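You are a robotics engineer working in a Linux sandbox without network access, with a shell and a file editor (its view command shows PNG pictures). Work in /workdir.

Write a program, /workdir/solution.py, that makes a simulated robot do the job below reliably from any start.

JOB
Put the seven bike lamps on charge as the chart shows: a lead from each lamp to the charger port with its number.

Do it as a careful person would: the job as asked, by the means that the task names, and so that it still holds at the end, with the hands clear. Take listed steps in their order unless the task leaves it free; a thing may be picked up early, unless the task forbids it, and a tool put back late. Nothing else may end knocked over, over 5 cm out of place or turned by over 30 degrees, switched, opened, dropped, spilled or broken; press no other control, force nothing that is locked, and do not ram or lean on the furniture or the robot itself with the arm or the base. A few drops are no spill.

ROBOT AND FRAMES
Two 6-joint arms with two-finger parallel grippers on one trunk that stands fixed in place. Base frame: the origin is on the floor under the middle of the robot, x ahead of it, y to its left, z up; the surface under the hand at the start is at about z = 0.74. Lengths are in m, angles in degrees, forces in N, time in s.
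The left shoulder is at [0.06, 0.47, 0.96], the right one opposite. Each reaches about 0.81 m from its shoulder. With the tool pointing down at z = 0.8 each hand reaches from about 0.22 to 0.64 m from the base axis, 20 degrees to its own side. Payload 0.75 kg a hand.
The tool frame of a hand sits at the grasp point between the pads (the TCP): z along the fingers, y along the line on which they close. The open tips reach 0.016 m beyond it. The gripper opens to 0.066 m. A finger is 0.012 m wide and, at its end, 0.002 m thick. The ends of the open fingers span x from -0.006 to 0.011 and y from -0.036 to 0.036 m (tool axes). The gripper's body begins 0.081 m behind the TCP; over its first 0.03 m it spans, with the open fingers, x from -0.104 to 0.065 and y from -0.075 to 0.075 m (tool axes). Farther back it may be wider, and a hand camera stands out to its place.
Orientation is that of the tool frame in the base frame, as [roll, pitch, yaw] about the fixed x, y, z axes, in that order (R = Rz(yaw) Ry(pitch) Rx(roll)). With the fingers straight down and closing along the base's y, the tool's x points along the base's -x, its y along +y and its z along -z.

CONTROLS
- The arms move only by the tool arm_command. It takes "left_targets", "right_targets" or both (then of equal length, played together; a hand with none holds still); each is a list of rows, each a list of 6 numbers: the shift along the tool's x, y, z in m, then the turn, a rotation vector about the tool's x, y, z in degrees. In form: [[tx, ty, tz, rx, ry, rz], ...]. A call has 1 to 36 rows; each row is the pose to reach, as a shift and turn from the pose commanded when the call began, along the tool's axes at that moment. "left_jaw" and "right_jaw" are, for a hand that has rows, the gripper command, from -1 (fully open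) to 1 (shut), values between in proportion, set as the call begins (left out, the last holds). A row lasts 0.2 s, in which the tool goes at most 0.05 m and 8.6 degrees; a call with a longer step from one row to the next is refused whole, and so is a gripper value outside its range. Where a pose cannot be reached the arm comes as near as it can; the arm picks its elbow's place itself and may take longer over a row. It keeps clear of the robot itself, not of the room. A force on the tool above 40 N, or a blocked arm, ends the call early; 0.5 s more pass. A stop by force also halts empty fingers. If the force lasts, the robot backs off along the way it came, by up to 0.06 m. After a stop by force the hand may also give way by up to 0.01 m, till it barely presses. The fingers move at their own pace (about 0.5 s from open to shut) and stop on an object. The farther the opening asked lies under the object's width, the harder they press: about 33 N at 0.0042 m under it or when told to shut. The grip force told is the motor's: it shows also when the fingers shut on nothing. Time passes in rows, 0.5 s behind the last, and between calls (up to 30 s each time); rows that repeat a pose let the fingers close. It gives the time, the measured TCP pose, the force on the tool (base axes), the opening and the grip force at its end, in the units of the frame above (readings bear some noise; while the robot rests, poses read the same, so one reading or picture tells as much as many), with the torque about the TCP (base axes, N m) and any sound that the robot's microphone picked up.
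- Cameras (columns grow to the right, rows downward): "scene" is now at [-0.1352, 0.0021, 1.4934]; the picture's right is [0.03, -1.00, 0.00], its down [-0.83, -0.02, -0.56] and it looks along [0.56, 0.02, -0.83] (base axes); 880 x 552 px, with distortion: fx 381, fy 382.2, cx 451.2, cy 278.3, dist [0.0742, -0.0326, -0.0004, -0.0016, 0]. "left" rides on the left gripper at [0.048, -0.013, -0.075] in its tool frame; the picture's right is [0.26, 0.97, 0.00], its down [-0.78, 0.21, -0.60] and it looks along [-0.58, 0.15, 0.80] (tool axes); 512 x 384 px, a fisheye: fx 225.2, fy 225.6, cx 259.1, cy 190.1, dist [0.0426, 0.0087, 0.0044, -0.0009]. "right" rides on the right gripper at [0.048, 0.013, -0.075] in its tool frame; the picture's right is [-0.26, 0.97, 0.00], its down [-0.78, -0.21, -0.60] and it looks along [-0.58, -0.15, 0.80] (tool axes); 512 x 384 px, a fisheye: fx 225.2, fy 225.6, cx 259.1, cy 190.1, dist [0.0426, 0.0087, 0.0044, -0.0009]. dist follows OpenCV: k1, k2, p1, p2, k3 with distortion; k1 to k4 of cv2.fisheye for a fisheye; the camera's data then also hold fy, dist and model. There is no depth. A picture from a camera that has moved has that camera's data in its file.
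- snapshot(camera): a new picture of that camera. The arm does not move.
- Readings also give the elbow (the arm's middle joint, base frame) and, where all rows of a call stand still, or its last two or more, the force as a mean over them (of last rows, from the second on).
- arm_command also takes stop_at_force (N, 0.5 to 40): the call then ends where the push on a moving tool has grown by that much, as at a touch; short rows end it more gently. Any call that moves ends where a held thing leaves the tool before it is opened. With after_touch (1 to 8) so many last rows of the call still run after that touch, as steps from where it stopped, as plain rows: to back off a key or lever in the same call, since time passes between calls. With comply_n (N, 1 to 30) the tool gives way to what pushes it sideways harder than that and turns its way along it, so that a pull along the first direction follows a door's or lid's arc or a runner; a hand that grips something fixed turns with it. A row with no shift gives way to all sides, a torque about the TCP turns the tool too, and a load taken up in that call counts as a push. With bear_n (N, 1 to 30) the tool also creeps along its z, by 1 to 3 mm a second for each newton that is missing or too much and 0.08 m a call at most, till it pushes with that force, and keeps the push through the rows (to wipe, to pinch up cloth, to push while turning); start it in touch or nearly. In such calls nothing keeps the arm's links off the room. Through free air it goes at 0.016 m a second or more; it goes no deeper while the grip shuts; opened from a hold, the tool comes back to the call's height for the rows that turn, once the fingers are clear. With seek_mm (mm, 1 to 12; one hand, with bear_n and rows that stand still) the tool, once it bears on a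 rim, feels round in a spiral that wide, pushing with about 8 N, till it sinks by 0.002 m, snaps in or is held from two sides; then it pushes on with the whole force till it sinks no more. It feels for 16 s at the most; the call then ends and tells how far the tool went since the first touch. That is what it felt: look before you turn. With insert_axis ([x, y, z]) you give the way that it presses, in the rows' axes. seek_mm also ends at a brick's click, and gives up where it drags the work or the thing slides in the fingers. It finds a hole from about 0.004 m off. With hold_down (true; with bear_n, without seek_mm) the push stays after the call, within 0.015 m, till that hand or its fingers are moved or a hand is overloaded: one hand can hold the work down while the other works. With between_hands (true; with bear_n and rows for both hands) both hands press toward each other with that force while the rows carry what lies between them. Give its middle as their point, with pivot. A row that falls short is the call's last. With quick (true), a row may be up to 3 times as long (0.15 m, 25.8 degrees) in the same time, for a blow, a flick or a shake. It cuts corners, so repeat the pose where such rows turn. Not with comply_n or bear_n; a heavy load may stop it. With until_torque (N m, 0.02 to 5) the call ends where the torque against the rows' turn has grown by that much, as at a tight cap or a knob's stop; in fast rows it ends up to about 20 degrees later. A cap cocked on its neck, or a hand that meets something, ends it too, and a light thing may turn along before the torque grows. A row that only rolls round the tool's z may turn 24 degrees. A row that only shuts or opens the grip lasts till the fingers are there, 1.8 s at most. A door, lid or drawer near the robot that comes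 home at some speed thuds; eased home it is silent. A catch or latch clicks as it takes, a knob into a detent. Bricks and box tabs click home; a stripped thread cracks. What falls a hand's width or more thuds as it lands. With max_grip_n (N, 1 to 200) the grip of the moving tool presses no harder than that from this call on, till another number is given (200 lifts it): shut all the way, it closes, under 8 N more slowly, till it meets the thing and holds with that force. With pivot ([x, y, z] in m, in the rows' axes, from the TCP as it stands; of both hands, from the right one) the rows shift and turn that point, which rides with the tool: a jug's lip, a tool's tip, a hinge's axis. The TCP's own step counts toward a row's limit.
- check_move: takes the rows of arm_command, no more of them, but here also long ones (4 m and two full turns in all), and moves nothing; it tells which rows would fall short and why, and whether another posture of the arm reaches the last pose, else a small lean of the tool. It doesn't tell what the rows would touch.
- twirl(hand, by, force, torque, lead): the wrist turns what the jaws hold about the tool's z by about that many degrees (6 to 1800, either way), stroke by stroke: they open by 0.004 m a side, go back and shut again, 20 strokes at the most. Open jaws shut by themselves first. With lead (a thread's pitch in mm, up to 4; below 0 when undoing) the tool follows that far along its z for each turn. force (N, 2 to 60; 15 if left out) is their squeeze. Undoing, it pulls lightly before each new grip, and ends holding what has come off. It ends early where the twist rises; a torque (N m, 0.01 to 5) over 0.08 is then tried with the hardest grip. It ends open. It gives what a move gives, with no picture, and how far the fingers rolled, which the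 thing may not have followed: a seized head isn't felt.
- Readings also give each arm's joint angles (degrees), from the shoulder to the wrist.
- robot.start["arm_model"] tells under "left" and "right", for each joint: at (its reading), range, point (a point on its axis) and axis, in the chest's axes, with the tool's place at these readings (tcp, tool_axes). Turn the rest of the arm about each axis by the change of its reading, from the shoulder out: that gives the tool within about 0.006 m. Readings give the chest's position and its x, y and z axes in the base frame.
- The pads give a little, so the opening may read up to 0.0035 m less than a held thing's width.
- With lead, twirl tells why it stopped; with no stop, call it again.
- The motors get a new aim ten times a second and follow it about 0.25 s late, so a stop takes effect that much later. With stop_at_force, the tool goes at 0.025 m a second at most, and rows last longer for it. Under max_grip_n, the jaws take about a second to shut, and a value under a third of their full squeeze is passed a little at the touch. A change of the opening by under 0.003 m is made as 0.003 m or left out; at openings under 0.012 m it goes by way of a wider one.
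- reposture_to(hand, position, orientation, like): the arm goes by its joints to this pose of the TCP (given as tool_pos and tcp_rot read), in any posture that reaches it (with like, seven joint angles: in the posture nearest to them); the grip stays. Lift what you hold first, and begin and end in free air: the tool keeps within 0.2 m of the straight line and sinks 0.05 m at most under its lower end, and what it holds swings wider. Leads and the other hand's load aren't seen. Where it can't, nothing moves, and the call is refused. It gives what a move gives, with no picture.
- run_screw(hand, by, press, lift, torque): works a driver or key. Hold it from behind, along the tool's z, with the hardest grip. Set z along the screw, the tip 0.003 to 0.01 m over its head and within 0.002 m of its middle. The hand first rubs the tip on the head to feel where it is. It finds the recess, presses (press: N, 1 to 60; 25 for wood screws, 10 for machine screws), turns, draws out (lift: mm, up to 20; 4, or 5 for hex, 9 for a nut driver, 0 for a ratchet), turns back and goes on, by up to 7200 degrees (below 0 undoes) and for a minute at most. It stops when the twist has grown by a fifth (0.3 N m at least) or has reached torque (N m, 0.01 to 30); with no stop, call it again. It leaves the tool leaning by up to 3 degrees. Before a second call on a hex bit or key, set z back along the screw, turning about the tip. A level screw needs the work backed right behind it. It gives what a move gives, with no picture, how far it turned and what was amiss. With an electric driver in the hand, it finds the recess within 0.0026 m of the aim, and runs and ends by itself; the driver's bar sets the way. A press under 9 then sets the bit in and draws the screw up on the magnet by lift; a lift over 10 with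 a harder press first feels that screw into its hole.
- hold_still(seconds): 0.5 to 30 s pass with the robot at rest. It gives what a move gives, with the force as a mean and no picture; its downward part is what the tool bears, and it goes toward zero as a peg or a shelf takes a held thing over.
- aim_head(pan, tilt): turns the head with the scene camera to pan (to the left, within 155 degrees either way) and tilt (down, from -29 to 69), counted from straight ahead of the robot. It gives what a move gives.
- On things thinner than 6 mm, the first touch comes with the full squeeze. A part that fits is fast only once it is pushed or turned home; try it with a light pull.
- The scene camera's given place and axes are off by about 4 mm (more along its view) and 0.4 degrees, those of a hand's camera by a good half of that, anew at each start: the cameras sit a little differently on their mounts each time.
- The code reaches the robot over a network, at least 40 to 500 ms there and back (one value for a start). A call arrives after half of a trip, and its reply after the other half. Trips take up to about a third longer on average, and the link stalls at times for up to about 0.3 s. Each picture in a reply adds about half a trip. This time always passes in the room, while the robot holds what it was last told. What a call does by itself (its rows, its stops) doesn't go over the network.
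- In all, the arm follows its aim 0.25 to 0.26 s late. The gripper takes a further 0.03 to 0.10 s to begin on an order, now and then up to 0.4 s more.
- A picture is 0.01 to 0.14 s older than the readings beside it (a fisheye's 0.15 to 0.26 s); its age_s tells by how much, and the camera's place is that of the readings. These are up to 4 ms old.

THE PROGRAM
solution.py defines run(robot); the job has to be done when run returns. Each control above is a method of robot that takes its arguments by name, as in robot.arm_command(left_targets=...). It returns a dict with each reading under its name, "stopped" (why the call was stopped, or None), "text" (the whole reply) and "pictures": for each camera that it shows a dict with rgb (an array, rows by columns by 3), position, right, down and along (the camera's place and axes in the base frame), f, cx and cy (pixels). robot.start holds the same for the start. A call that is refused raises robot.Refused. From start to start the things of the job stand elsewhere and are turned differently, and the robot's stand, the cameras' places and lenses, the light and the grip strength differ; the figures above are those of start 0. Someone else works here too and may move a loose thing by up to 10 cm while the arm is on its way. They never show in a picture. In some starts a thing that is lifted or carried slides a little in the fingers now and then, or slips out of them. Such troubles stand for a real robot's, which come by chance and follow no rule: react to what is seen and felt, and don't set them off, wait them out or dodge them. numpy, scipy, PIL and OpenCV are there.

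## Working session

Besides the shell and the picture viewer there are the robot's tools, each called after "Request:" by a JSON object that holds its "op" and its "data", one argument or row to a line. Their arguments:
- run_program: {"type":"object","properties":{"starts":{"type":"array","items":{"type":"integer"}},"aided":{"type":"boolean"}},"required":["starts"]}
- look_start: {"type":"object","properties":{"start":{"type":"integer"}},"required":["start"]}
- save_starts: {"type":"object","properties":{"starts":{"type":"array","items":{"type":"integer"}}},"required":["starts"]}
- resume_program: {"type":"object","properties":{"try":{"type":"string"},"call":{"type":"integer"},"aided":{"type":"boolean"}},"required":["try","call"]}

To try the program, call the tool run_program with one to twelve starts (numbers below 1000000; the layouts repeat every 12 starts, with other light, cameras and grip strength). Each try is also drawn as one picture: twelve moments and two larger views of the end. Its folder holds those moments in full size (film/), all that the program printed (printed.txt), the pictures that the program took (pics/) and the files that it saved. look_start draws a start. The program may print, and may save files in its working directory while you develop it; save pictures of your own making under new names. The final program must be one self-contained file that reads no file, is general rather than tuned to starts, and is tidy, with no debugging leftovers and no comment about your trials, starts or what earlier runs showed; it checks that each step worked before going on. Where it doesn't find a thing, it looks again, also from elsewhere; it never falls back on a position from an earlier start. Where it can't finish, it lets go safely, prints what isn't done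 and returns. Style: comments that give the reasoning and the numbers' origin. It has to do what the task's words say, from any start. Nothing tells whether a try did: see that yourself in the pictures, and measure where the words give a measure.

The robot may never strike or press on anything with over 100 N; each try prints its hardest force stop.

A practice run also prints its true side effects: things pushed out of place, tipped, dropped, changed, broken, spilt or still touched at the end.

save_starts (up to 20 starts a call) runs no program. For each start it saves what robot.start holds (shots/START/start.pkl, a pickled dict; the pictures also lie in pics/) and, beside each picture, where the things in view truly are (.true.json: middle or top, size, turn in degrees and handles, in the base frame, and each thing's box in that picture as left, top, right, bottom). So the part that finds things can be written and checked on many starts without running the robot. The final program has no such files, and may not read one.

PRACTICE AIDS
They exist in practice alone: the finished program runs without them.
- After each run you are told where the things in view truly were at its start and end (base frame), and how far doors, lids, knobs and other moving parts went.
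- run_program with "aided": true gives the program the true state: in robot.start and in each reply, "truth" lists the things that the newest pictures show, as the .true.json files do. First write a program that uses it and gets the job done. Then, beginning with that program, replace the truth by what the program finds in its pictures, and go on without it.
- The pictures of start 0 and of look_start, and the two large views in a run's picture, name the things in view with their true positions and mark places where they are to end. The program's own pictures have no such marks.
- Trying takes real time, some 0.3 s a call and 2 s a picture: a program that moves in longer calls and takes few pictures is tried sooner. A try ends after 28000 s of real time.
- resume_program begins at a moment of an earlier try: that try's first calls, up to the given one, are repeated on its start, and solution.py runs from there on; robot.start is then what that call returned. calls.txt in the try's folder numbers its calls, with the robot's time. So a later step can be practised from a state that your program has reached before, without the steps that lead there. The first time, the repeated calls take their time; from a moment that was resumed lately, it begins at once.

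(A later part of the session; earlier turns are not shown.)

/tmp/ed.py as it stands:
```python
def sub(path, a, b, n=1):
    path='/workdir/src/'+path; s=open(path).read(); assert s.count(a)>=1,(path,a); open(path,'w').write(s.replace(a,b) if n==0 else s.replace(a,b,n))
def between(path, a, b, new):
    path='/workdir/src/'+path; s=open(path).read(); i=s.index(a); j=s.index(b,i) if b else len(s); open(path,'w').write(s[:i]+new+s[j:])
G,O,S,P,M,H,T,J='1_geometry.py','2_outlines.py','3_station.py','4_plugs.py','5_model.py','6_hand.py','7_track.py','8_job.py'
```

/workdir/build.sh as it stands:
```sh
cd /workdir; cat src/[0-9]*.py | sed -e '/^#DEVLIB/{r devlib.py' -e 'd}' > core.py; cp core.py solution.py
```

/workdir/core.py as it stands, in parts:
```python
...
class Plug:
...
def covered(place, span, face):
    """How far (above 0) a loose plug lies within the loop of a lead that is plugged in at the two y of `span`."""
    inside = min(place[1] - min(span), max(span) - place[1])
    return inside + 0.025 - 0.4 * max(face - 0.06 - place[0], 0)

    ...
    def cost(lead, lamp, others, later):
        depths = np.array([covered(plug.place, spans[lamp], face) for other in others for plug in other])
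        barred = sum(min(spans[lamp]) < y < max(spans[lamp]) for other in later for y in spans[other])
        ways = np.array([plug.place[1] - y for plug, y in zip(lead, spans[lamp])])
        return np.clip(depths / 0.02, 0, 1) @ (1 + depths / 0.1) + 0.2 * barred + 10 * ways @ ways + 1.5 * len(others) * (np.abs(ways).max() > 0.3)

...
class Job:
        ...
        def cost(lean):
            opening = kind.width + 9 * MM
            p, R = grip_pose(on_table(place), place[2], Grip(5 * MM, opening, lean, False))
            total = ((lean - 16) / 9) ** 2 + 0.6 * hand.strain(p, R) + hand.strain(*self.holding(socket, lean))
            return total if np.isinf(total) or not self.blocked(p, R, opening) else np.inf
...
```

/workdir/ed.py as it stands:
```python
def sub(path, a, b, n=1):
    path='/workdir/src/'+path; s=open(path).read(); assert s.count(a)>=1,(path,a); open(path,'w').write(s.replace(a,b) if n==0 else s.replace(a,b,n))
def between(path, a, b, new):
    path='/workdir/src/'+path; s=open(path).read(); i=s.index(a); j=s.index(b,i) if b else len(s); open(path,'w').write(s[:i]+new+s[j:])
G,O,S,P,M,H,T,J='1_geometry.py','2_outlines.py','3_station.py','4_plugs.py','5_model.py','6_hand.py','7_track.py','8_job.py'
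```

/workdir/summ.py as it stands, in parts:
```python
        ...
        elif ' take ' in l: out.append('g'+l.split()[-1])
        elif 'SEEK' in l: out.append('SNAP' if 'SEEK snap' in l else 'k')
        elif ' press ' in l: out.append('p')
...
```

```bash
cd /workdir; python - <<'E'
from ed import *
between(T,"    def cost(lead, lamp, others, later):","    @functools.cache",'''    def cost(lead, lamp, others, later):
        span, places = spans[lamp], [plug.place for other in others for plug in other]
        depths = np.array([covered(place, span, face) for place in places])
        cramped = np.array([1 + (abs(place[1]) < abs(np.mean(span))) for place in places])
        barred = sum(min(span) < y < max(span) for other in later for y in spans[other])
        ways = np.abs([plug.place[1] - y for plug, y in zip(lead, span)]).clip(max=0.3)
        return (cramped * np.clip(depths / 0.02, 0, 1)) @ (1 + depths / 0.1) + 0.2 * barred + 10 * ways @ ways + 1.5 * len(others) * (ways.max() == 0.3)

''')
E
sh build.sh; python plan.py; timeout 500 python fuzz.py 0 3 2>&1 | cut -c1-160 | tail -40; sed -i "s/elif 'SEEK' in l:/elif 'PROBE' in l: out.append('SNAP' if 'PROBE snap' in l else 'o')\n        elif 'BEAR' in l: out.append('b')\n        elif 'ROOM' in l: out.append('\\\\n  room')\n        elif ' tip ' in l: out.append('TIP')\n        elif l[5:].startswith('CHECK'): out.append('CHECK')\n        elif 'SEEK' in l:/" summ.py; python summ.py 014 36 | cut -c1-200
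```

```text
0 (W1w 0.22>0.51) (W1e 0.18>0.46) B2w>3 B3e>4 B1w>1 B4w>2 W2e>6 W3w>7 W1e>5
1 (W1w 0.26>0.51) (W1e 0.22>0.46) B2e>1 B1w>2 B3e>3 B4w>4 W2e>6 W3w>7 W1e>5
2 (W1w 0.24>0.51) (W1e 0.20>0.46) B2e>1 B3e>3 B4w>4 B1w>2 W2e>6 W3w>7 W1e>5
3 (W1w 0.24>0.51) (W1e 0.20>0.46) (B1e 0.28>0.39) (B1w 0.33>0.34) B2e>1 B1w>2 B3e>3 B4w>4 W2e>6 W3w>7 W1e>5
4 (W1w 0.26>0.51) (W1e 0.22>0.46) B2e>1 B3e>3 B1w>2 B4w>4 W2e>6 W3w>7 W1e>5
5 (W1w 0.23>0.51) (W1e 0.19>0.46) (W2e -0.01>-0.07) (W2w 0.03>-0.03) B2w>3 B1w>1 B3e>4 B4w>2 W3w>7 W2e>6 W1e>5
6 (W1w 0.30>0.51) (W1e 0.26>0.46) B2e>1 B3e>3 B1w>2 B4w>4 W2w>6 W3w>7 W1e>5
7 (W1w 0.27>0.51) (W1e 0.23>0.46) (B2w 0.14>0.05) B3e>1 B2e>3 B1w>2 B4w>4 W2e>6 W3w>7 W1e>5
8 (W1w 0.24>0.51) (W1e 0.20>0.46) (B1e 0.31>0.39) B2e>1 B3e>3 B1w>2 B4w>4 W2e>6 W3w>7 W1e>5
9 (W1w 0.23>0.51) (W1e 0.19>0.46) B2e>1 B3e>3 B1w>2 B4w>4 W2e>6 W3w>7 W1e>5
10 (W1w 0.24>0.51) (W1e 0.20>0.46) B2e>1 B1w>2 B3e>3 B4w>4 W3w>7 W2e>6 W1e>5
11 (W1w 0.23>0.51) (W1e 0.19>0.46) B2w>3 B3e>4 B1w>1 B4w>2 W2e>6 W3w>7 W1e>5
seated 14 {'probe': True} real 5
seed 0 bad 0 calls 281 sim 536
  cpu 6
seated 14 {'probe': True} real 11
seed 1 bad 0.2 calls 328 sim 632
  cpu 6
Put off: a black wide plug was not found again
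Put off: a small flat plug was not found again
Put off: a white wide plug lies out of reach
Put off: a white wide plug lies out of reach
seated 13 {'probe': True} real 19
seed 2 bad 0.5 calls 506 sim 982
  cpu 7
start36 vvvvvv  ; 40 Bw2: v g16.8 k pp K!  ; 118 R10: v g10.4 K! v shBw g16.8 lay v shR g10.4 lay  ; 194 S11: v g11.8 k pp k pp k ppp!  ; 314 Ww5: v g16.8 K!  ; 345 Ww6: v g16.8 K!  ; 384 S12: v g11.8
```

Request:
{"op": "run_program", "data": {
  "starts": [48,49,50,51,52,53,54,55,56,57,58,59]
}}

```text
start 48: the program ran to its end; ended at 1582 s after 1000 calls; force stops 22, the hardest at 41 N; side effects: none; picture: runs/015_start48/film.png
truly, at the start (base frame, m): black charging lead middle [0.313, 0.258, 0.743]; wide flat plug middle [0.4, 0.34, 0.745], turned -54.0 degrees; round plug middle [0.423, 0.305, 0.746], turned -57.0 degrees; black charging lead middle [0.298, 0.153, 0.744]; wide flat plug middle [0.422, 0.128, 0.745], turned -103.0 degrees; round plug middle [0.392, 0.097, 0.746], turned -106.0 degrees; black charging lead middle [0.294, 0.06, 0.742]; wide flat plug middle [0.41, 0.033, 0.745], turned -113.0 degrees; round plug middle [0.394, -0.005, 0.746], turned -113.0 degrees; black charging lead middle [0.377, -0.213, 0.742]; wide flat plug middle [0.476, -0.162, 0.745], turned -59.0 degrees; round plug middle [0.498, -0.198, 0.746], turned -59.0 degrees; white charging lead middle [0.307, 0.195, 0.743]; wide flat plug middle [0.417, 0.219, 0.745], turned -88.0 degrees; small flat plug middle [0.43, 0.183, 0.744], turned -93.0 degrees; white charging lead middle [0.289, -0.092, 0.742]
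truly, at the end (base frame, m): black charging lead middle [0.289, 0.335, 0.743]; wide flat plug middle [0.404, 0.34, 0.745], turned -91.0 degrees; round plug middle [0.407, 0.319, 0.746], turned -87.0 degrees; black charging lead middle [0.372, 0.11, 0.749]; wide flat plug middle [0.344, -0.006, 0.746], turned -115.0 degrees; round plug middle [0.502, 0.187, 0.746], turned -66.0 degrees; black charging lead middle [0.425, 0.133, 0.766]; wide flat plug middle [0.506, 0.011, 0.77], turned -93.0 degrees; round plug middle [0.507, 0.25, 0.792], turned -89.0 degrees; black charging lead middle [0.352, 0.063, 0.761]; wide flat plug middle [0.372, -0.046, 0.748], turned -71.0 degrees; round plug middle [0.372, 0.219, 0.746], turned -88.0 degrees; white charging lead middle [0.368, 0.379, 0.745]; wide flat plug middle [0.417, 0.492, 0.745], turned -38.0 degrees; small flat plug middle [0.437, 0.464, 0.745], turned -35.0 degrees; white charging lead middle [0.289, -0.092, 0.742]
Put off: a round plug would not go in
Put off: a black wide plug would not go in
time cap
seated 3 {'probe': True} real 7837

start 49: the program ran to its end; ended at 986 s after 533 calls; force stops 6, the hardest at 40 N; side effects: none; picture: runs/015_start49/film.png
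truly, at the start (base frame, m): black charging lead middle [0.311, 0.365, 0.743]; wide flat plug middle [0.446, 0.357, 0.745], turned -96.0 degrees; round plug middle [0.399, 0.323, 0.746], turned -90.0 degrees; black charging lead middle [0.344, 0.08, 0.742]; wide flat plug middle [0.43, 0.162, 0.745], turned -57.0 degrees; round plug middle [0.453, 0.127, 0.746], turned -57.0 degrees; black charging lead middle [0.293, -0.023, 0.743]; wide flat plug middle [0.403, 0.04, 0.745], turned -66.0 degrees; round plug middle [0.398, 0.003, 0.746], turned -62.0 degrees; black charging lead middle [0.343, -0.2, 0.742]; wide flat plug middle [0.437, -0.132, 0.745], turned -58.0 degrees; round plug middle [0.46, -0.168, 0.746], turned -58.0 degrees; white charging lead middle [0.358, 0.284, 0.742]; wide flat plug middle [0.474, 0.262, 0.745], turned -108.0 degrees; small flat plug middle [0.459, 0.224, 0.744], turned -114.0 degrees; white charging lead middle [0.328, -0.073, 0.742]
truly, at the end (base frame, m): black charging lead middle [0.428, 0.224, 0.774]; wide flat plug middle [0.506, 0.074, 0.77], turned -90.0 degrees; round plug middle [0.505, 0.37, 0.793], turned 108.0 degrees; black charging lead middle [0.421, 0.211, 0.758]; wide flat plug middle [0.506, 0.106, 0.77], turned -91.0 degrees; round plug middle [0.507, 0.31, 0.791], turned -90.0 degrees; black charging lead middle [0.411, 0.122, 0.757]; wide flat plug middle [0.506, 0.042, 0.77], turned -92.0 degrees; round plug middle [0.507, 0.19, 0.792], turned -90.0 degrees; black charging lead middle [0.419, 0.133, 0.779]; wide flat plug middle [0.506, 0.011, 0.77], turned -92.0 degrees; round plug middle [0.506, 0.25, 0.792], turned -90.0 degrees; white charging lead middle [0.414, -0.156, 0.766]; wide flat plug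 middle [0.506, -0.022, 0.771], turned -90.0 degrees; small flat plug middle [0.505, -0.289, 0.792], turned -93.0 degrees; white charging lead middle [0.393, -0.115, 0.758]
seated 14 {'probe': False} real 4606

start 50: the program ran to its end; ended at 1707 s after 930 calls; force stops 13, the hardest at 44 N; side effects: none; picture: runs/015_start50/film.png
truly, at the start (base frame, m): black charging lead middle [0.346, 0.333, 0.742]; wide flat plug middle [0.454, 0.383, 0.745], turned -75.0 degrees; round plug middle [0.465, 0.342, 0.746], turned -75.0 degrees; black charging lead middle [0.333, 0.116, 0.742]; wide flat plug middle [0.451, 0.128, 0.745], turned -94.0 degrees; round plug middle [0.448, 0.087, 0.746], turned -94.0 degrees; black charging lead middle [0.329, -0.007, 0.742]; wide flat plug middle [0.436, 0.046, 0.745], turned -74.0 degrees; round plug middle [0.447, 0.005, 0.746], turned -74.0 degrees; black charging lead middle [0.353, -0.225, 0.743]; wide flat plug middle [0.446, -0.151, 0.745], turned -61.0 degrees; round plug middle [0.467, -0.187, 0.746], turned -61.0 degrees; white charging lead middle [0.317, 0.247, 0.742]; wide flat plug middle [0.435, 0.239, 0.745], turned -104.0 degrees; small flat plug middle [0.424, 0.198, 0.744], turned -104.0 degrees; white charging lead middle [0.353, -0.089, 0.742]
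truly, at the end (base frame, m): black charging lead middle [0.361, 0.231, 0.744]; wide flat plug middle [0.441, 0.158, 0.745], turned -101.0 degrees; round plug middle [0.464, 0.31, 0.746], turned -43.0 degrees; black charging lead middle [0.354, 0.2, 0.745]; wide flat plug middle [0.41, 0.305, 0.745], turned -30.0 degrees; round plug middle [0.332, 0.308, 0.746], turned -4.0 degrees; black charging lead middle [0.33, 0.094, 0.743]; wide flat plug middle [0.435, 0.028, 0.745], turned -124.0 degrees; round plug middle [0.432, 0.082, 0.747], turned -90.0 degrees; black charging lead middle [0.353, -0.225, 0.743]; wide flat plug middle [0.446, -0.151, 0.745], turned -61.0 degrees; round plug middle [0.467, -0.187, 0.746], turned -61.0 degrees; white charging lead middle [0.3, 0.449, 0.742]; wide flat plug middle [0.412, 0.501, 0.745], turned -70.0 degrees; small flat plug middle [0.41, 0.464, 0.744], turned -75.0 degrees; white charging lead middle [0.353, -0.089, 0.742]
Put off: a round plug would not go in
Put off: a round plug would not go in
time cap
seated 0 {'probe': True} real 7391

start 51: the program ran to its end; ended at 1504 s after 838 calls; force stops 19, the hardest at 43 N; side effects: none; picture: runs/015_start51/film.png
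truly, at the start (base frame, m): black charging lead middle [0.377, 0.302, 0.742]; wide flat plug middle [0.493, 0.325, 0.745], turned -89.0 degrees; round plug middle [0.495, 0.283, 0.746], turned -89.0 degrees; black charging lead middle [0.281, 0.108, 0.742]; wide flat plug middle [0.391, 0.152, 0.745], turned -78.0 degrees; round plug middle [0.4, 0.111, 0.746], turned -78.0 degrees; black charging lead middle [0.333, 0.013, 0.742]; wide flat plug middle [0.448, 0.044, 0.745], turned -85.0 degrees; round plug middle [0.452, 0.002, 0.746], turned -85.0 degrees; black charging lead middle [0.308, -0.205, 0.742]; wide flat plug middle [0.406, -0.137, 0.745], turned -65.0 degrees; round plug middle [0.423, -0.175, 0.746], turned -65.0 degrees; white charging lead middle [0.272, 0.184, 0.742]; wide flat plug middle [0.374, 0.245, 0.745], turned -69.0 degrees; small flat plug middle [0.388, 0.205, 0.744], turned -69.0 degrees; white charging lead middle [0.335, -0.083, 0.742]
truly, at the end (base frame, m): black charging lead middle [0.44, 0.223, 0.774]; wide flat plug middle [0.505, 0.075, 0.77], turned -95.0 degrees; round plug middle [0.506, 0.37, 0.793], turned -88.0 degrees; black charging lead middle [0.42, 0.213, 0.758]; wide flat plug middle [0.505, 0.108, 0.769], turned -95.0 degrees; round plug middle [0.506, 0.31, 0.792], turned -89.0 degrees; black charging lead middle [0.412, 0.119, 0.753]; wide flat plug middle [0.506, 0.042, 0.77], turned -90.0 degrees; round plug middle [0.506, 0.19, 0.791], turned -88.0 degrees; black charging lead middle [0.428, 0.157, 0.769]; wide flat plug middle [0.506, 0.01, 0.77], turned -92.0 degrees; round plug middle [0.506, 0.25, 0.793], turned 152.0 degrees; white charging lead middle [0.413, -0.156, 0.766]; wide flat plug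 middle [0.506, -0.022, 0.77], turned -89.0 degrees; small flat plug middle [0.505, -0.29, 0.792], turned -91.0 degrees; white charging lead middle [0.393, -0.116, 0.758]
seated 14 {'probe': False} real 6720

start 52: the program ran to its end; ended at 1617 s after 849 calls; force stops 7, the hardest at 43 N; side effects: none; picture: runs/015_start52/film.png
truly, at the start (base frame, m): black charging lead middle [0.302, 0.287, 0.743]; wide flat plug middle [0.4, 0.354, 0.745], turned -66.0 degrees; round plug middle [0.417, 0.316, 0.746], turned -69.0 degrees; black charging lead middle [0.29, 0.187, 0.744]; wide flat plug middle [0.397, 0.135, 0.745], turned -124.0 degrees; round plug middle [0.373, 0.101, 0.746], turned -125.0 degrees; black charging lead middle [0.351, 0.035, 0.742]; wide flat plug middle [0.469, 0.056, 0.745], turned -90.0 degrees; round plug middle [0.469, 0.014, 0.746], turned -90.0 degrees; black charging lead middle [0.36, -0.164, 0.744]; wide flat plug middle [0.475, -0.129, 0.745], turned -81.0 degrees; round plug middle [0.478, -0.171, 0.746], turned -81.0 degrees; white charging lead middle [0.286, 0.236, 0.745]; wide flat plug middle [0.398, 0.264, 0.745], turned -86.0 degrees; small flat plug middle [0.405, 0.224, 0.744], turned -90.0 degrees; white charging lead middle [0.297, -0.104, 0.742]
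truly, at the end (base frame, m): black charging lead middle [0.458, 0.238, 0.759]; wide flat plug middle [0.506, 0.075, 0.77], turned 86.0 degrees; round plug middle [0.506, 0.369, 0.791], turned -85.0 degrees; black charging lead middle [0.438, 0.367, 0.759]; wide flat plug middle [0.403, 0.409, 0.746], turned -132.0 degrees; round plug middle [0.399, 0.436, 0.746], turned -78.0 degrees; black charging lead middle [0.39, 0.087, 0.75]; wide flat plug middle [0.506, 0.01, 0.77], turned -90.0 degrees; round plug middle [0.373, 0.228, 0.746], turned -11.0 degrees; black charging lead middle [0.371, 0.195, 0.755]; wide flat plug middle [0.33, 0.048, 0.745], turned 172.0 degrees; round plug middle [0.507, 0.25, 0.792], turned -90.0 degrees; white charging lead middle [0.424, 0.362, 0.751]; wide flat plug middle [0.369, 0.465, 0.745], turned 159.0 degrees; small flat plug middle [0.47, 0.438, 0.746], turned 103.0 degrees; white charging lead middle [0.367, -0.176, 0.756]
Put off: a round plug would not go in
Put off: a round plug would not go in
time cap
seated 5 {'probe': True} real 7238

start 53: the program ran to its end; ended at 1512 s after 871 calls; force stops 15, the hardest at 44 N; side effects: none; picture: runs/015_start53/film.png
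truly, at the start (base frame, m): black charging lead middle [0.357, 0.381, 0.742]; wide flat plug middle [0.475, 0.394, 0.745], turned -94.0 degrees; round plug middle [0.472, 0.352, 0.746], turned -94.0 degrees; black charging lead middle [0.342, 0.078, 0.744]; wide flat plug middle [0.447, 0.146, 0.745], turned -67.0 degrees; round plug middle [0.451, 0.105, 0.746], turned -66.0 degrees; black charging lead middle [0.29, 0.008, 0.744]; wide flat plug middle [0.402, 0.048, 0.745], turned -83.0 degrees; round plug middle [0.41, 0.006, 0.746], turned -82.0 degrees; black charging lead middle [0.366, -0.165, 0.742]; wide flat plug middle [0.485, -0.157, 0.745], turned -96.0 degrees; round plug middle [0.481, -0.199, 0.746], turned -96.0 degrees; white charging lead middle [0.332, 0.187, 0.742]; wide flat plug middle [0.442, 0.233, 0.745], turned -77.0 degrees; small flat plug middle [0.45, 0.192, 0.744], turned -77.0 degrees; white charging lead middle [0.353, 0.01, 0.743]
truly, at the end (base frame, m): black charging lead middle [0.421, 0.211, 0.761]; wide flat plug middle [0.506, 0.107, 0.77], turned -94.0 degrees; round plug middle [0.506, 0.31, 0.792], turned -88.0 degrees; black charging lead middle [0.475, 0.064, 0.768]; wide flat plug middle [0.505, 0.043, 0.77], turned -95.0 degrees; round plug middle [0.506, 0.189, 0.792], turned -87.0 degrees; black charging lead middle [0.459, 0.191, 0.782]; wide flat plug middle [0.506, 0.01, 0.77], turned -91.0 degrees; round plug middle [0.506, 0.37, 0.792], turned -90.0 degrees; black charging lead middle [0.398, 0.16, 0.764]; wide flat plug middle [0.506, 0.074, 0.77], turned 89.0 degrees; round plug middle [0.507, 0.25, 0.792], turned 107.0 degrees; white charging lead middle [0.416, -0.156, 0.761]; wide flat plug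 middle [0.506, -0.022, 0.77], turned -90.0 degrees; small flat plug middle [0.505, -0.29, 0.792], turned -91.0 degrees; white charging lead middle [0.451, -0.053, 0.769]
Put off: a white wide plug would not go in
Put off: a white wide plug was not found again
time cap
seated 11 {'probe': False} real 7447

start 54: the program ran to its end; ended at 1688 s after 1002 calls; force stops 7, the hardest at 41 N; side effects: none; picture: runs/015_start54/film.png
truly, at the start (base frame, m): black charging lead middle [0.266, 0.343, 0.742]; wide flat plug middle [0.385, 0.35, 0.745], turned -97.0 degrees; round plug middle [0.38, 0.308, 0.746], turned -97.0 degrees; black charging lead middle [0.321, 0.159, 0.742]; wide flat plug middle [0.447, 0.163, 0.745], turned -87.0 degrees; round plug middle [0.426, 0.131, 0.746], turned -95.0 degrees; black charging lead middle [0.34, 0.08, 0.742]; wide flat plug middle [0.457, 0.056, 0.745], turned -108.0 degrees; round plug middle [0.442, 0.018, 0.746], turned -113.0 degrees; black charging lead middle [0.361, -0.157, 0.743]; wide flat plug middle [0.479, -0.162, 0.745], turned -99.0 degrees; round plug middle [0.472, -0.203, 0.746], turned -103.0 degrees; white charging lead middle [0.365, 0.287, 0.742]; wide flat plug middle [0.486, 0.301, 0.745], turned -115.0 degrees; small flat plug middle [0.467, 0.264, 0.744], turned -115.0 degrees; white charging lead middle [0.319, -0.108, 0.743]
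truly, at the end (base frame, m): black charging lead middle [0.432, 0.226, 0.772]; wide flat plug middle [0.506, 0.075, 0.77], turned -94.0 degrees; round plug middle [0.505, 0.37, 0.792], turned -92.0 degrees; black charging lead middle [0.316, 0.38, 0.745]; wide flat plug middle [0.436, 0.365, 0.745], turned -91.0 degrees; round plug middle [0.419, 0.419, 0.746], turned -64.0 degrees; black charging lead middle [0.41, 0.12, 0.757]; wide flat plug middle [0.506, 0.042, 0.77], turned -92.0 degrees; round plug middle [0.506, 0.19, 0.791], turned -89.0 degrees; black charging lead middle [0.437, 0.09, 0.783]; wide flat plug middle [0.506, 0.01, 0.77], turned -89.0 degrees; round plug middle [0.507, 0.25, 0.792], turned 92.0 degrees; white charging lead middle [0.317, 0.436, 0.742]; wide flat plug middle [0.412, 0.513, 0.745], turned -86.0 degrees; small flat plug middle [0.418, 0.461, 0.744], turned -90.0 degrees; white charging lead middle [0.445, -0.039, 0.774]
Put off: a round plug would not go in
Put off: a white wide plug lies out of reach
time cap
seated 7 {'probe': True} real 7241

start 55: the program ran to its end; ended at 1726 s after 835 calls; force stops 11, the hardest at 52 N; side effects: none; picture: runs/015_start55/film.png
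truly, at the start (base frame, m): black charging lead middle [0.282, 0.292, 0.742]; wide flat plug middle [0.379, 0.362, 0.745], turned -64.0 degrees; round plug middle [0.397, 0.324, 0.746], turned -64.0 degrees; black charging lead middle [0.29, 0.06, 0.742]; wide flat plug middle [0.382, 0.136, 0.745], turned -61.0 degrees; round plug middle [0.403, 0.099, 0.746], turned -61.0 degrees; black charging lead middle [0.363, 0.119, 0.744]; wide flat plug middle [0.48, 0.135, 0.745], turned -96.0 degrees; round plug middle [0.475, 0.093, 0.746], turned -96.0 degrees; black charging lead middle [0.287, -0.104, 0.744]; wide flat plug middle [0.395, -0.152, 0.746], turned -129.0 degrees; round plug middle [0.372, -0.19, 0.746], turned -123.0 degrees; white charging lead middle [0.363, 0.285, 0.744]; wide flat plug middle [0.483, 0.266, 0.745], turned -121.0 degrees; small flat plug middle [0.461, 0.23, 0.744], turned -121.0 degrees; white charging lead middle [0.354, -0.102, 0.743]
truly, at the end (base frame, m): black charging lead middle [0.432, 0.225, 0.766]; wide flat plug middle [0.506, 0.074, 0.77], turned -91.0 degrees; round plug middle [0.506, 0.37, 0.792], turned -89.0 degrees; black charging lead middle [0.404, 0.16, 0.756]; wide flat plug middle [0.497, 0.081, 0.745], turned -102.0 degrees; round plug middle [0.505, 0.19, 0.792], turned -89.0 degrees; black charging lead middle [0.424, 0.203, 0.761]; wide flat plug middle [0.506, 0.106, 0.77], turned -92.0 degrees; round plug middle [0.506, 0.309, 0.792], turned -88.0 degrees; black charging lead middle [0.415, 0.159, 0.757]; wide flat plug middle [0.467, 0.031, 0.748], turned -151.0 degrees; round plug middle [0.506, 0.25, 0.792], turned -89.0 degrees; white charging lead middle [0.415, -0.159, 0.765]; wide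 flat plug middle [0.506, -0.022, 0.77], turned -89.0 degrees; small flat plug middle [0.505, -0.289, 0.792], turned -94.0 degrees; white charging lead middle [0.398, -0.058, 0.753]
Put off: a black wide plug was not found again
Put off: a white wide plug lies out of reach
time cap
seated 10 {'probe': False} real 7414

start 56: the program ran to its end; ended at 1783 s after 927 calls; force stops 22, the hardest at 49 N; side effects: none; picture: runs/015_start56/film.png
truly, at the start (base frame, m): black charging lead middle [0.387, 0.312, 0.742]; wide flat plug middle [0.501, 0.347, 0.745], turned -83.0 degrees; round plug middle [0.506, 0.305, 0.746], turned -83.0 degrees; black charging lead middle [0.293, 0.185, 0.743]; wide flat plug middle [0.405, 0.145, 0.745], turned -118.0 degrees; round plug middle [0.384, 0.108, 0.746], turned -120.0 degrees; black charging lead middle [0.318, 0.069, 0.742]; wide flat plug middle [0.434, 0.042, 0.745], turned -113.0 degrees; round plug middle [0.418, 0.004, 0.746], turned -113.0 degrees; black charging lead middle [0.339, -0.133, 0.742]; wide flat plug middle [0.456, -0.138, 0.745], turned -101.0 degrees; round plug middle [0.45, -0.179, 0.746], turned -103.0 degrees; white charging lead middle [0.348, 0.204, 0.743]; wide flat plug middle [0.451, 0.245, 0.745], turned -87.0 degrees; small flat plug middle [0.474, 0.205, 0.744], turned -80.0 degrees; white charging lead middle [0.327, -0.068, 0.743]
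truly, at the end (base frame, m): black charging lead middle [0.364, 0.275, 0.758]; wide flat plug middle [0.439, 0.267, 0.755], turned -55.0 degrees; round plug middle [0.432, 0.375, 0.749], turned 169.0 degrees; black charging lead middle [0.328, 0.353, 0.747]; wide flat plug middle [0.445, 0.331, 0.745], turned -96.0 degrees; round plug middle [0.405, 0.447, 0.746], turned -54.0 degrees; black charging lead middle [0.407, 0.129, 0.754]; wide flat plug middle [0.5, 0.048, 0.762], turned -100.0 degrees; round plug middle [0.507, 0.19, 0.792], turned -90.0 degrees; black charging lead middle [0.339, -0.133, 0.742]; wide flat plug middle [0.456, -0.138, 0.745], turned -101.0 degrees; round plug middle [0.45, -0.179, 0.746], turned -103.0 degrees; white charging lead middle [0.353, 0.397, 0.743]; wide flat plug middle [0.424, 0.49, 0.745], turned -59.0 degrees; small flat plug middle [0.458, 0.454, 0.745], turned -53.0 degrees; white charging lead middle [0.327, -0.068, 0.743]
Put off: a round plug would not go in
Put off: a black wide plug would not go in
Put off: a black wide plug was not found again
time cap
seated 1 {'probe': True} real 7498

start 57: the program ran to its end; ended at 1803 s after 932 calls; force stops 9, the hardest at 51 N; side effects: none; picture: runs/015_start57/film.png
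truly, at the start (base frame, m): black charging lead middle [0.333, 0.39, 0.742]; wide flat plug middle [0.452, 0.389, 0.745], turned -100.0 degrees; round plug middle [0.445, 0.348, 0.746], turned -100.0 degrees; black charging lead middle [0.305, 0.13, 0.742]; wide flat plug middle [0.426, 0.162, 0.745], turned -73.0 degrees; round plug middle [0.415, 0.129, 0.746], turned -82.0 degrees; black charging lead middle [0.333, 0.051, 0.742]; wide flat plug middle [0.448, 0.078, 0.745], turned -84.0 degrees; round plug middle [0.452, 0.037, 0.746], turned -88.0 degrees; black charging lead middle [0.358, -0.197, 0.742]; wide flat plug middle [0.45, -0.142, 0.745], turned -80.0 degrees; round plug middle [0.485, -0.174, 0.746], turned -73.0 degrees; white charging lead middle [0.384, 0.19, 0.742]; wide flat plug middle [0.495, 0.233, 0.745], turned -79.0 degrees; small flat plug middle [0.502, 0.191, 0.744], turned -79.0 degrees; white charging lead middle [0.283, -0.057, 0.742]
truly, at the end (base frame, m): black charging lead middle [0.422, 0.215, 0.776]; wide flat plug middle [0.506, 0.075, 0.77], turned -92.0 degrees; round plug middle [0.507, 0.37, 0.792], turned 90.0 degrees; black charging lead middle [0.425, 0.21, 0.755]; wide flat plug middle [0.506, 0.106, 0.77], turned -92.0 degrees; round plug middle [0.506, 0.31, 0.791], turned -89.0 degrees; black charging lead middle [0.408, 0.13, 0.754]; wide flat plug middle [0.502, 0.047, 0.768], turned -104.0 degrees; round plug middle [0.507, 0.19, 0.791], turned -89.0 degrees; black charging lead middle [0.439, 0.135, 0.772]; wide flat plug middle [0.506, 0.01, 0.77], turned -91.0 degrees; round plug middle [0.507, 0.25, 0.792], turned -90.0 degrees; white charging lead middle [0.414, -0.158, 0.768]; wide flat plug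 middle [0.506, -0.022, 0.77], turned -90.0 degrees; small flat plug middle [0.505, -0.29, 0.792], turned -90.0 degrees; white charging lead middle [0.393, -0.118, 0.76]
Put off: a black wide plug would not go in
time cap
seated 13 {'probe': False} real 7226

start 58: the program ran to its end; ended at 1436 s after 836 calls; force stops 21, the hardest at 47 N; side effects: none; picture: runs/015_start58/film.png
truly, at the start (base frame, m): black charging lead middle [0.308, 0.41, 0.742]; wide flat plug middle [0.419, 0.366, 0.745], turned -122.0 degrees; round plug middle [0.396, 0.33, 0.746], turned -122.0 degrees; black charging lead middle [0.323, 0.165, 0.742]; wide flat plug middle [0.44, 0.141, 0.745], turned -112.0 degrees; round plug middle [0.425, 0.102, 0.746], turned -112.0 degrees; black charging lead middle [0.283, 0.053, 0.742]; wide flat plug middle [0.41, 0.047, 0.745], turned -100.0 degrees; round plug middle [0.386, 0.018, 0.746], turned -93.0 degrees; black charging lead middle [0.311, -0.177, 0.742]; wide flat plug middle [0.426, -0.147, 0.745], turned -86.0 degrees; round plug middle [0.429, -0.189, 0.746], turned -86.0 degrees; white charging lead middle [0.349, 0.265, 0.742]; wide flat plug middle [0.465, 0.24, 0.745], turned -112.0 degrees; small flat plug middle [0.448, 0.201, 0.744], turned -112.0 degrees; white charging lead middle [0.342, -0.03, 0.742]
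truly, at the end (base frame, m): black charging lead middle [0.298, 0.26, 0.746]; wide flat plug middle [0.425, 0.281, 0.746], turned 94.0 degrees; round plug middle [0.381, 0.329, 0.748], turned 106.0 degrees; black charging lead middle [0.35, 0.318, 0.757]; wide flat plug middle [0.315, 0.302, 0.745], turned -137.0 degrees; round plug middle [0.507, 0.31, 0.791], turned -90.0 degrees; black charging lead middle [0.288, 0.113, 0.743]; wide flat plug middle [0.387, 0.015, 0.745], turned -130.0 degrees; round plug middle [0.319, 0.038, 0.746], turned -109.0 degrees; black charging lead middle [0.257, -0.181, 0.742]; wide flat plug middle [0.31, -0.086, 0.745], turned -73.0 degrees; round plug middle [0.405, -0.182, 0.746], turned -87.0 degrees; white charging lead middle [0.312, 0.48, 0.742]; wide flat plug middle [0.425, 0.508, 0.745], turned -86.0 degrees; small flat plug middle [0.431, 0.463, 0.744], turned -87.0 degrees; white charging lead middle [0.342, -0.03, 0.742]
Put off: a round plug would not go in
Put off: a black wide plug would not go in
time cap
seated 1 {'probe': True} real 7244

start 59: the program ran to its end; ended at 1707 s after 984 calls; force stops 9, the hardest at 51 N; side effects: none; picture: runs/015_start59/film.png
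truly, at the start (base frame, m): black charging lead middle [0.301, 0.308, 0.742]; wide flat plug middle [0.418, 0.325, 0.745], turned -92.0 degrees; round plug middle [0.417, 0.283, 0.746], turned -92.0 degrees; black charging lead middle [0.353, 0.147, 0.742]; wide flat plug middle [0.472, 0.151, 0.745], turned -98.0 degrees; round plug middle [0.466, 0.109, 0.746], turned -98.0 degrees; black charging lead middle [0.325, 0.034, 0.742]; wide flat plug middle [0.444, 0.029, 0.745], turned -102.0 degrees; round plug middle [0.435, -0.012, 0.746], turned -103.0 degrees; black charging lead middle [0.349, -0.16, 0.743]; wide flat plug middle [0.462, -0.152, 0.745], turned -96.0 degrees; round plug middle [0.469, -0.193, 0.746], turned -98.0 degrees; white charging lead middle [0.38, 0.246, 0.742]; wide flat plug middle [0.5, 0.231, 0.745], turned -119.0 degrees; small flat plug middle [0.479, 0.194, 0.744], turned -119.0 degrees; white charging lead middle [0.307, -0.102, 0.743]
truly, at the end (base frame, m): black charging lead middle [0.379, 0.189, 0.751]; wide flat plug middle [0.501, 0.114, 0.768], turned -113.0 degrees; round plug middle [0.395, 0.327, 0.746], turned -42.0 degrees; black charging lead middle [0.411, 0.121, 0.755]; wide flat plug middle [0.506, 0.043, 0.77], turned -94.0 degrees; round plug middle [0.506, 0.19, 0.792], turned -89.0 degrees; black charging lead middle [0.38, 0.19, 0.753]; wide flat plug middle [0.407, 0.053, 0.746], turned -130.0 degrees; round plug middle [0.507, 0.25, 0.792], turned -90.0 degrees; black charging lead middle [0.35, -0.248, 0.749]; wide flat plug middle [0.426, -0.344, 0.745], turned -109.0 degrees; round plug middle [0.349, -0.305, 0.749], turned -114.0 degrees; white charging lead middle [0.33, -0.26, 0.756];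 wide flat plug middle [0.229, -0.109, 0.745], turned 7.0 degrees; small flat plug middle [0.505, -0.29, 0.793], turned -90.0 degrees; white charging lead middle [0.398, -0.13, 0.756]
Put off: a black wide plug would not go in
Put off: a black wide plug would not go in
Put off: a black wide plug was not found again
Put off: a white wide plug would not go in
Put off: a black wide plug was not found again
time cap
seated 7 {'probe': False} real 7436
```

```bash
cd /workdir; ls runs/015_start49 | head -20; python summ.py 015 49 51 53 55 57 59 | cut -c1-1500
```

```text
calls.txt
film
film.png
log.txt
pics
printed.txt
rec000.pkl
rec001.pkl
rec002.pkl
rec003.pkl
rec004.pkl
rec005.pkl
rec006.pkl
solution.pyTraceback (most recent call last):
  File "/workdir/summ.py", line 9, in <module>
    if '-- shift' in l: out.append('sh'+K[l.split('shift ')[1].strip()])
                                        ~^^^^^^^^^^^^^^^^^^^^^^^^^^^^^^
KeyError: 'white wide [0.4 0.5]'
```

```bash
cd /workdir && ls && wc -l src/*.py && cat summ.py
```

```text
__pycache__
ba.py
blob.py
build.sh
core.py
dev.py
devlib.py
ed.py
exp.py
exp2.py
exp3.py
films.py
fitarm.py
fuzz.py
lib.py
mont.py
pics
plan.py
runs
shots
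solution.py
src
src_012
src_014
start0
summ.py
t1.py
t2.py
t3.py
t4.py
t5.py
t6.py
t7.py
t8.py
  129 src/1_geometry.py
   90 src/2_outlines.py
   90 src/3_station.py
  153 src/4_plugs.py
  112 src/5_model.py
  125 src/6_hand.py
   70 src/7_track.py
  644 src/8_job.py
 1413 total
import sys,glob,re
K={'black wide':'Bw','white wide':'Ww','round':'R','small flat':'S'}
for d in sorted(glob.glob('runs/%s_*'%sys.argv[1])):
    if len(sys.argv)>2 and d.split('start')[-1] not in sys.argv[2:]: continue
    out=[]
    for l in open(d+'/log.txt'):
        m=re.search(r'== connect (.*) socket (\d+) attempt (\d+) t ([\d.]+)',l)
        if m: out.append('\n  %s %s%s:'%(m[4].split('.')[0],K[m[1]],m[2]) if m[3]=='0' else '|'); continue
        if '-- shift' in l: out.append('sh'+K[l.split('shift ')[1].strip()])
        elif ' take ' in l: out.append('g'+l.split()[-1])
        elif 'PROBE' in l: out.append('SNAP' if 'PROBE snap' in l else 'o')
        elif 'BEAR' in l: out.append('b')
        elif 'ROOM' in l: out.append('\n  room')
        elif ' tip ' in l: out.append('TIP')
        elif l[5:].startswith('CHECK'): out.append('CHECK')
        elif 'SEEK' in l: out.append('SNAP' if 'SEEK snap' in l else 'k')
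        elif ' press ' in l: out.append('p')
        elif 'HEARD' in l and 'snap' in l: out.append('!')
        elif 'HEARD' in l: out.append(l.split()[-1])
        elif 'regrip' in l: out.append('rg')
        elif 'spot' in l: out.append('lay')
        elif 'PUT OFF' in l or 'DOUBT' in l: out.append(l[5:].strip())
        elif 'hover' in l and float(re.search(r'match (-?[\d.]+)',l)[1])<0.5: out.append('nohover')
        elif ' view ' in l: out.append('v')
    s=' '.join(out).replace('! SNAP','K!').replace('v v','vv').replace('v v','vv').replace('p p','pp').replace('p p','pp').replace('p !','p!').replace('! p','p!')
    print(d.split('_')[-1],s.replace('\n ',' ;'))
```

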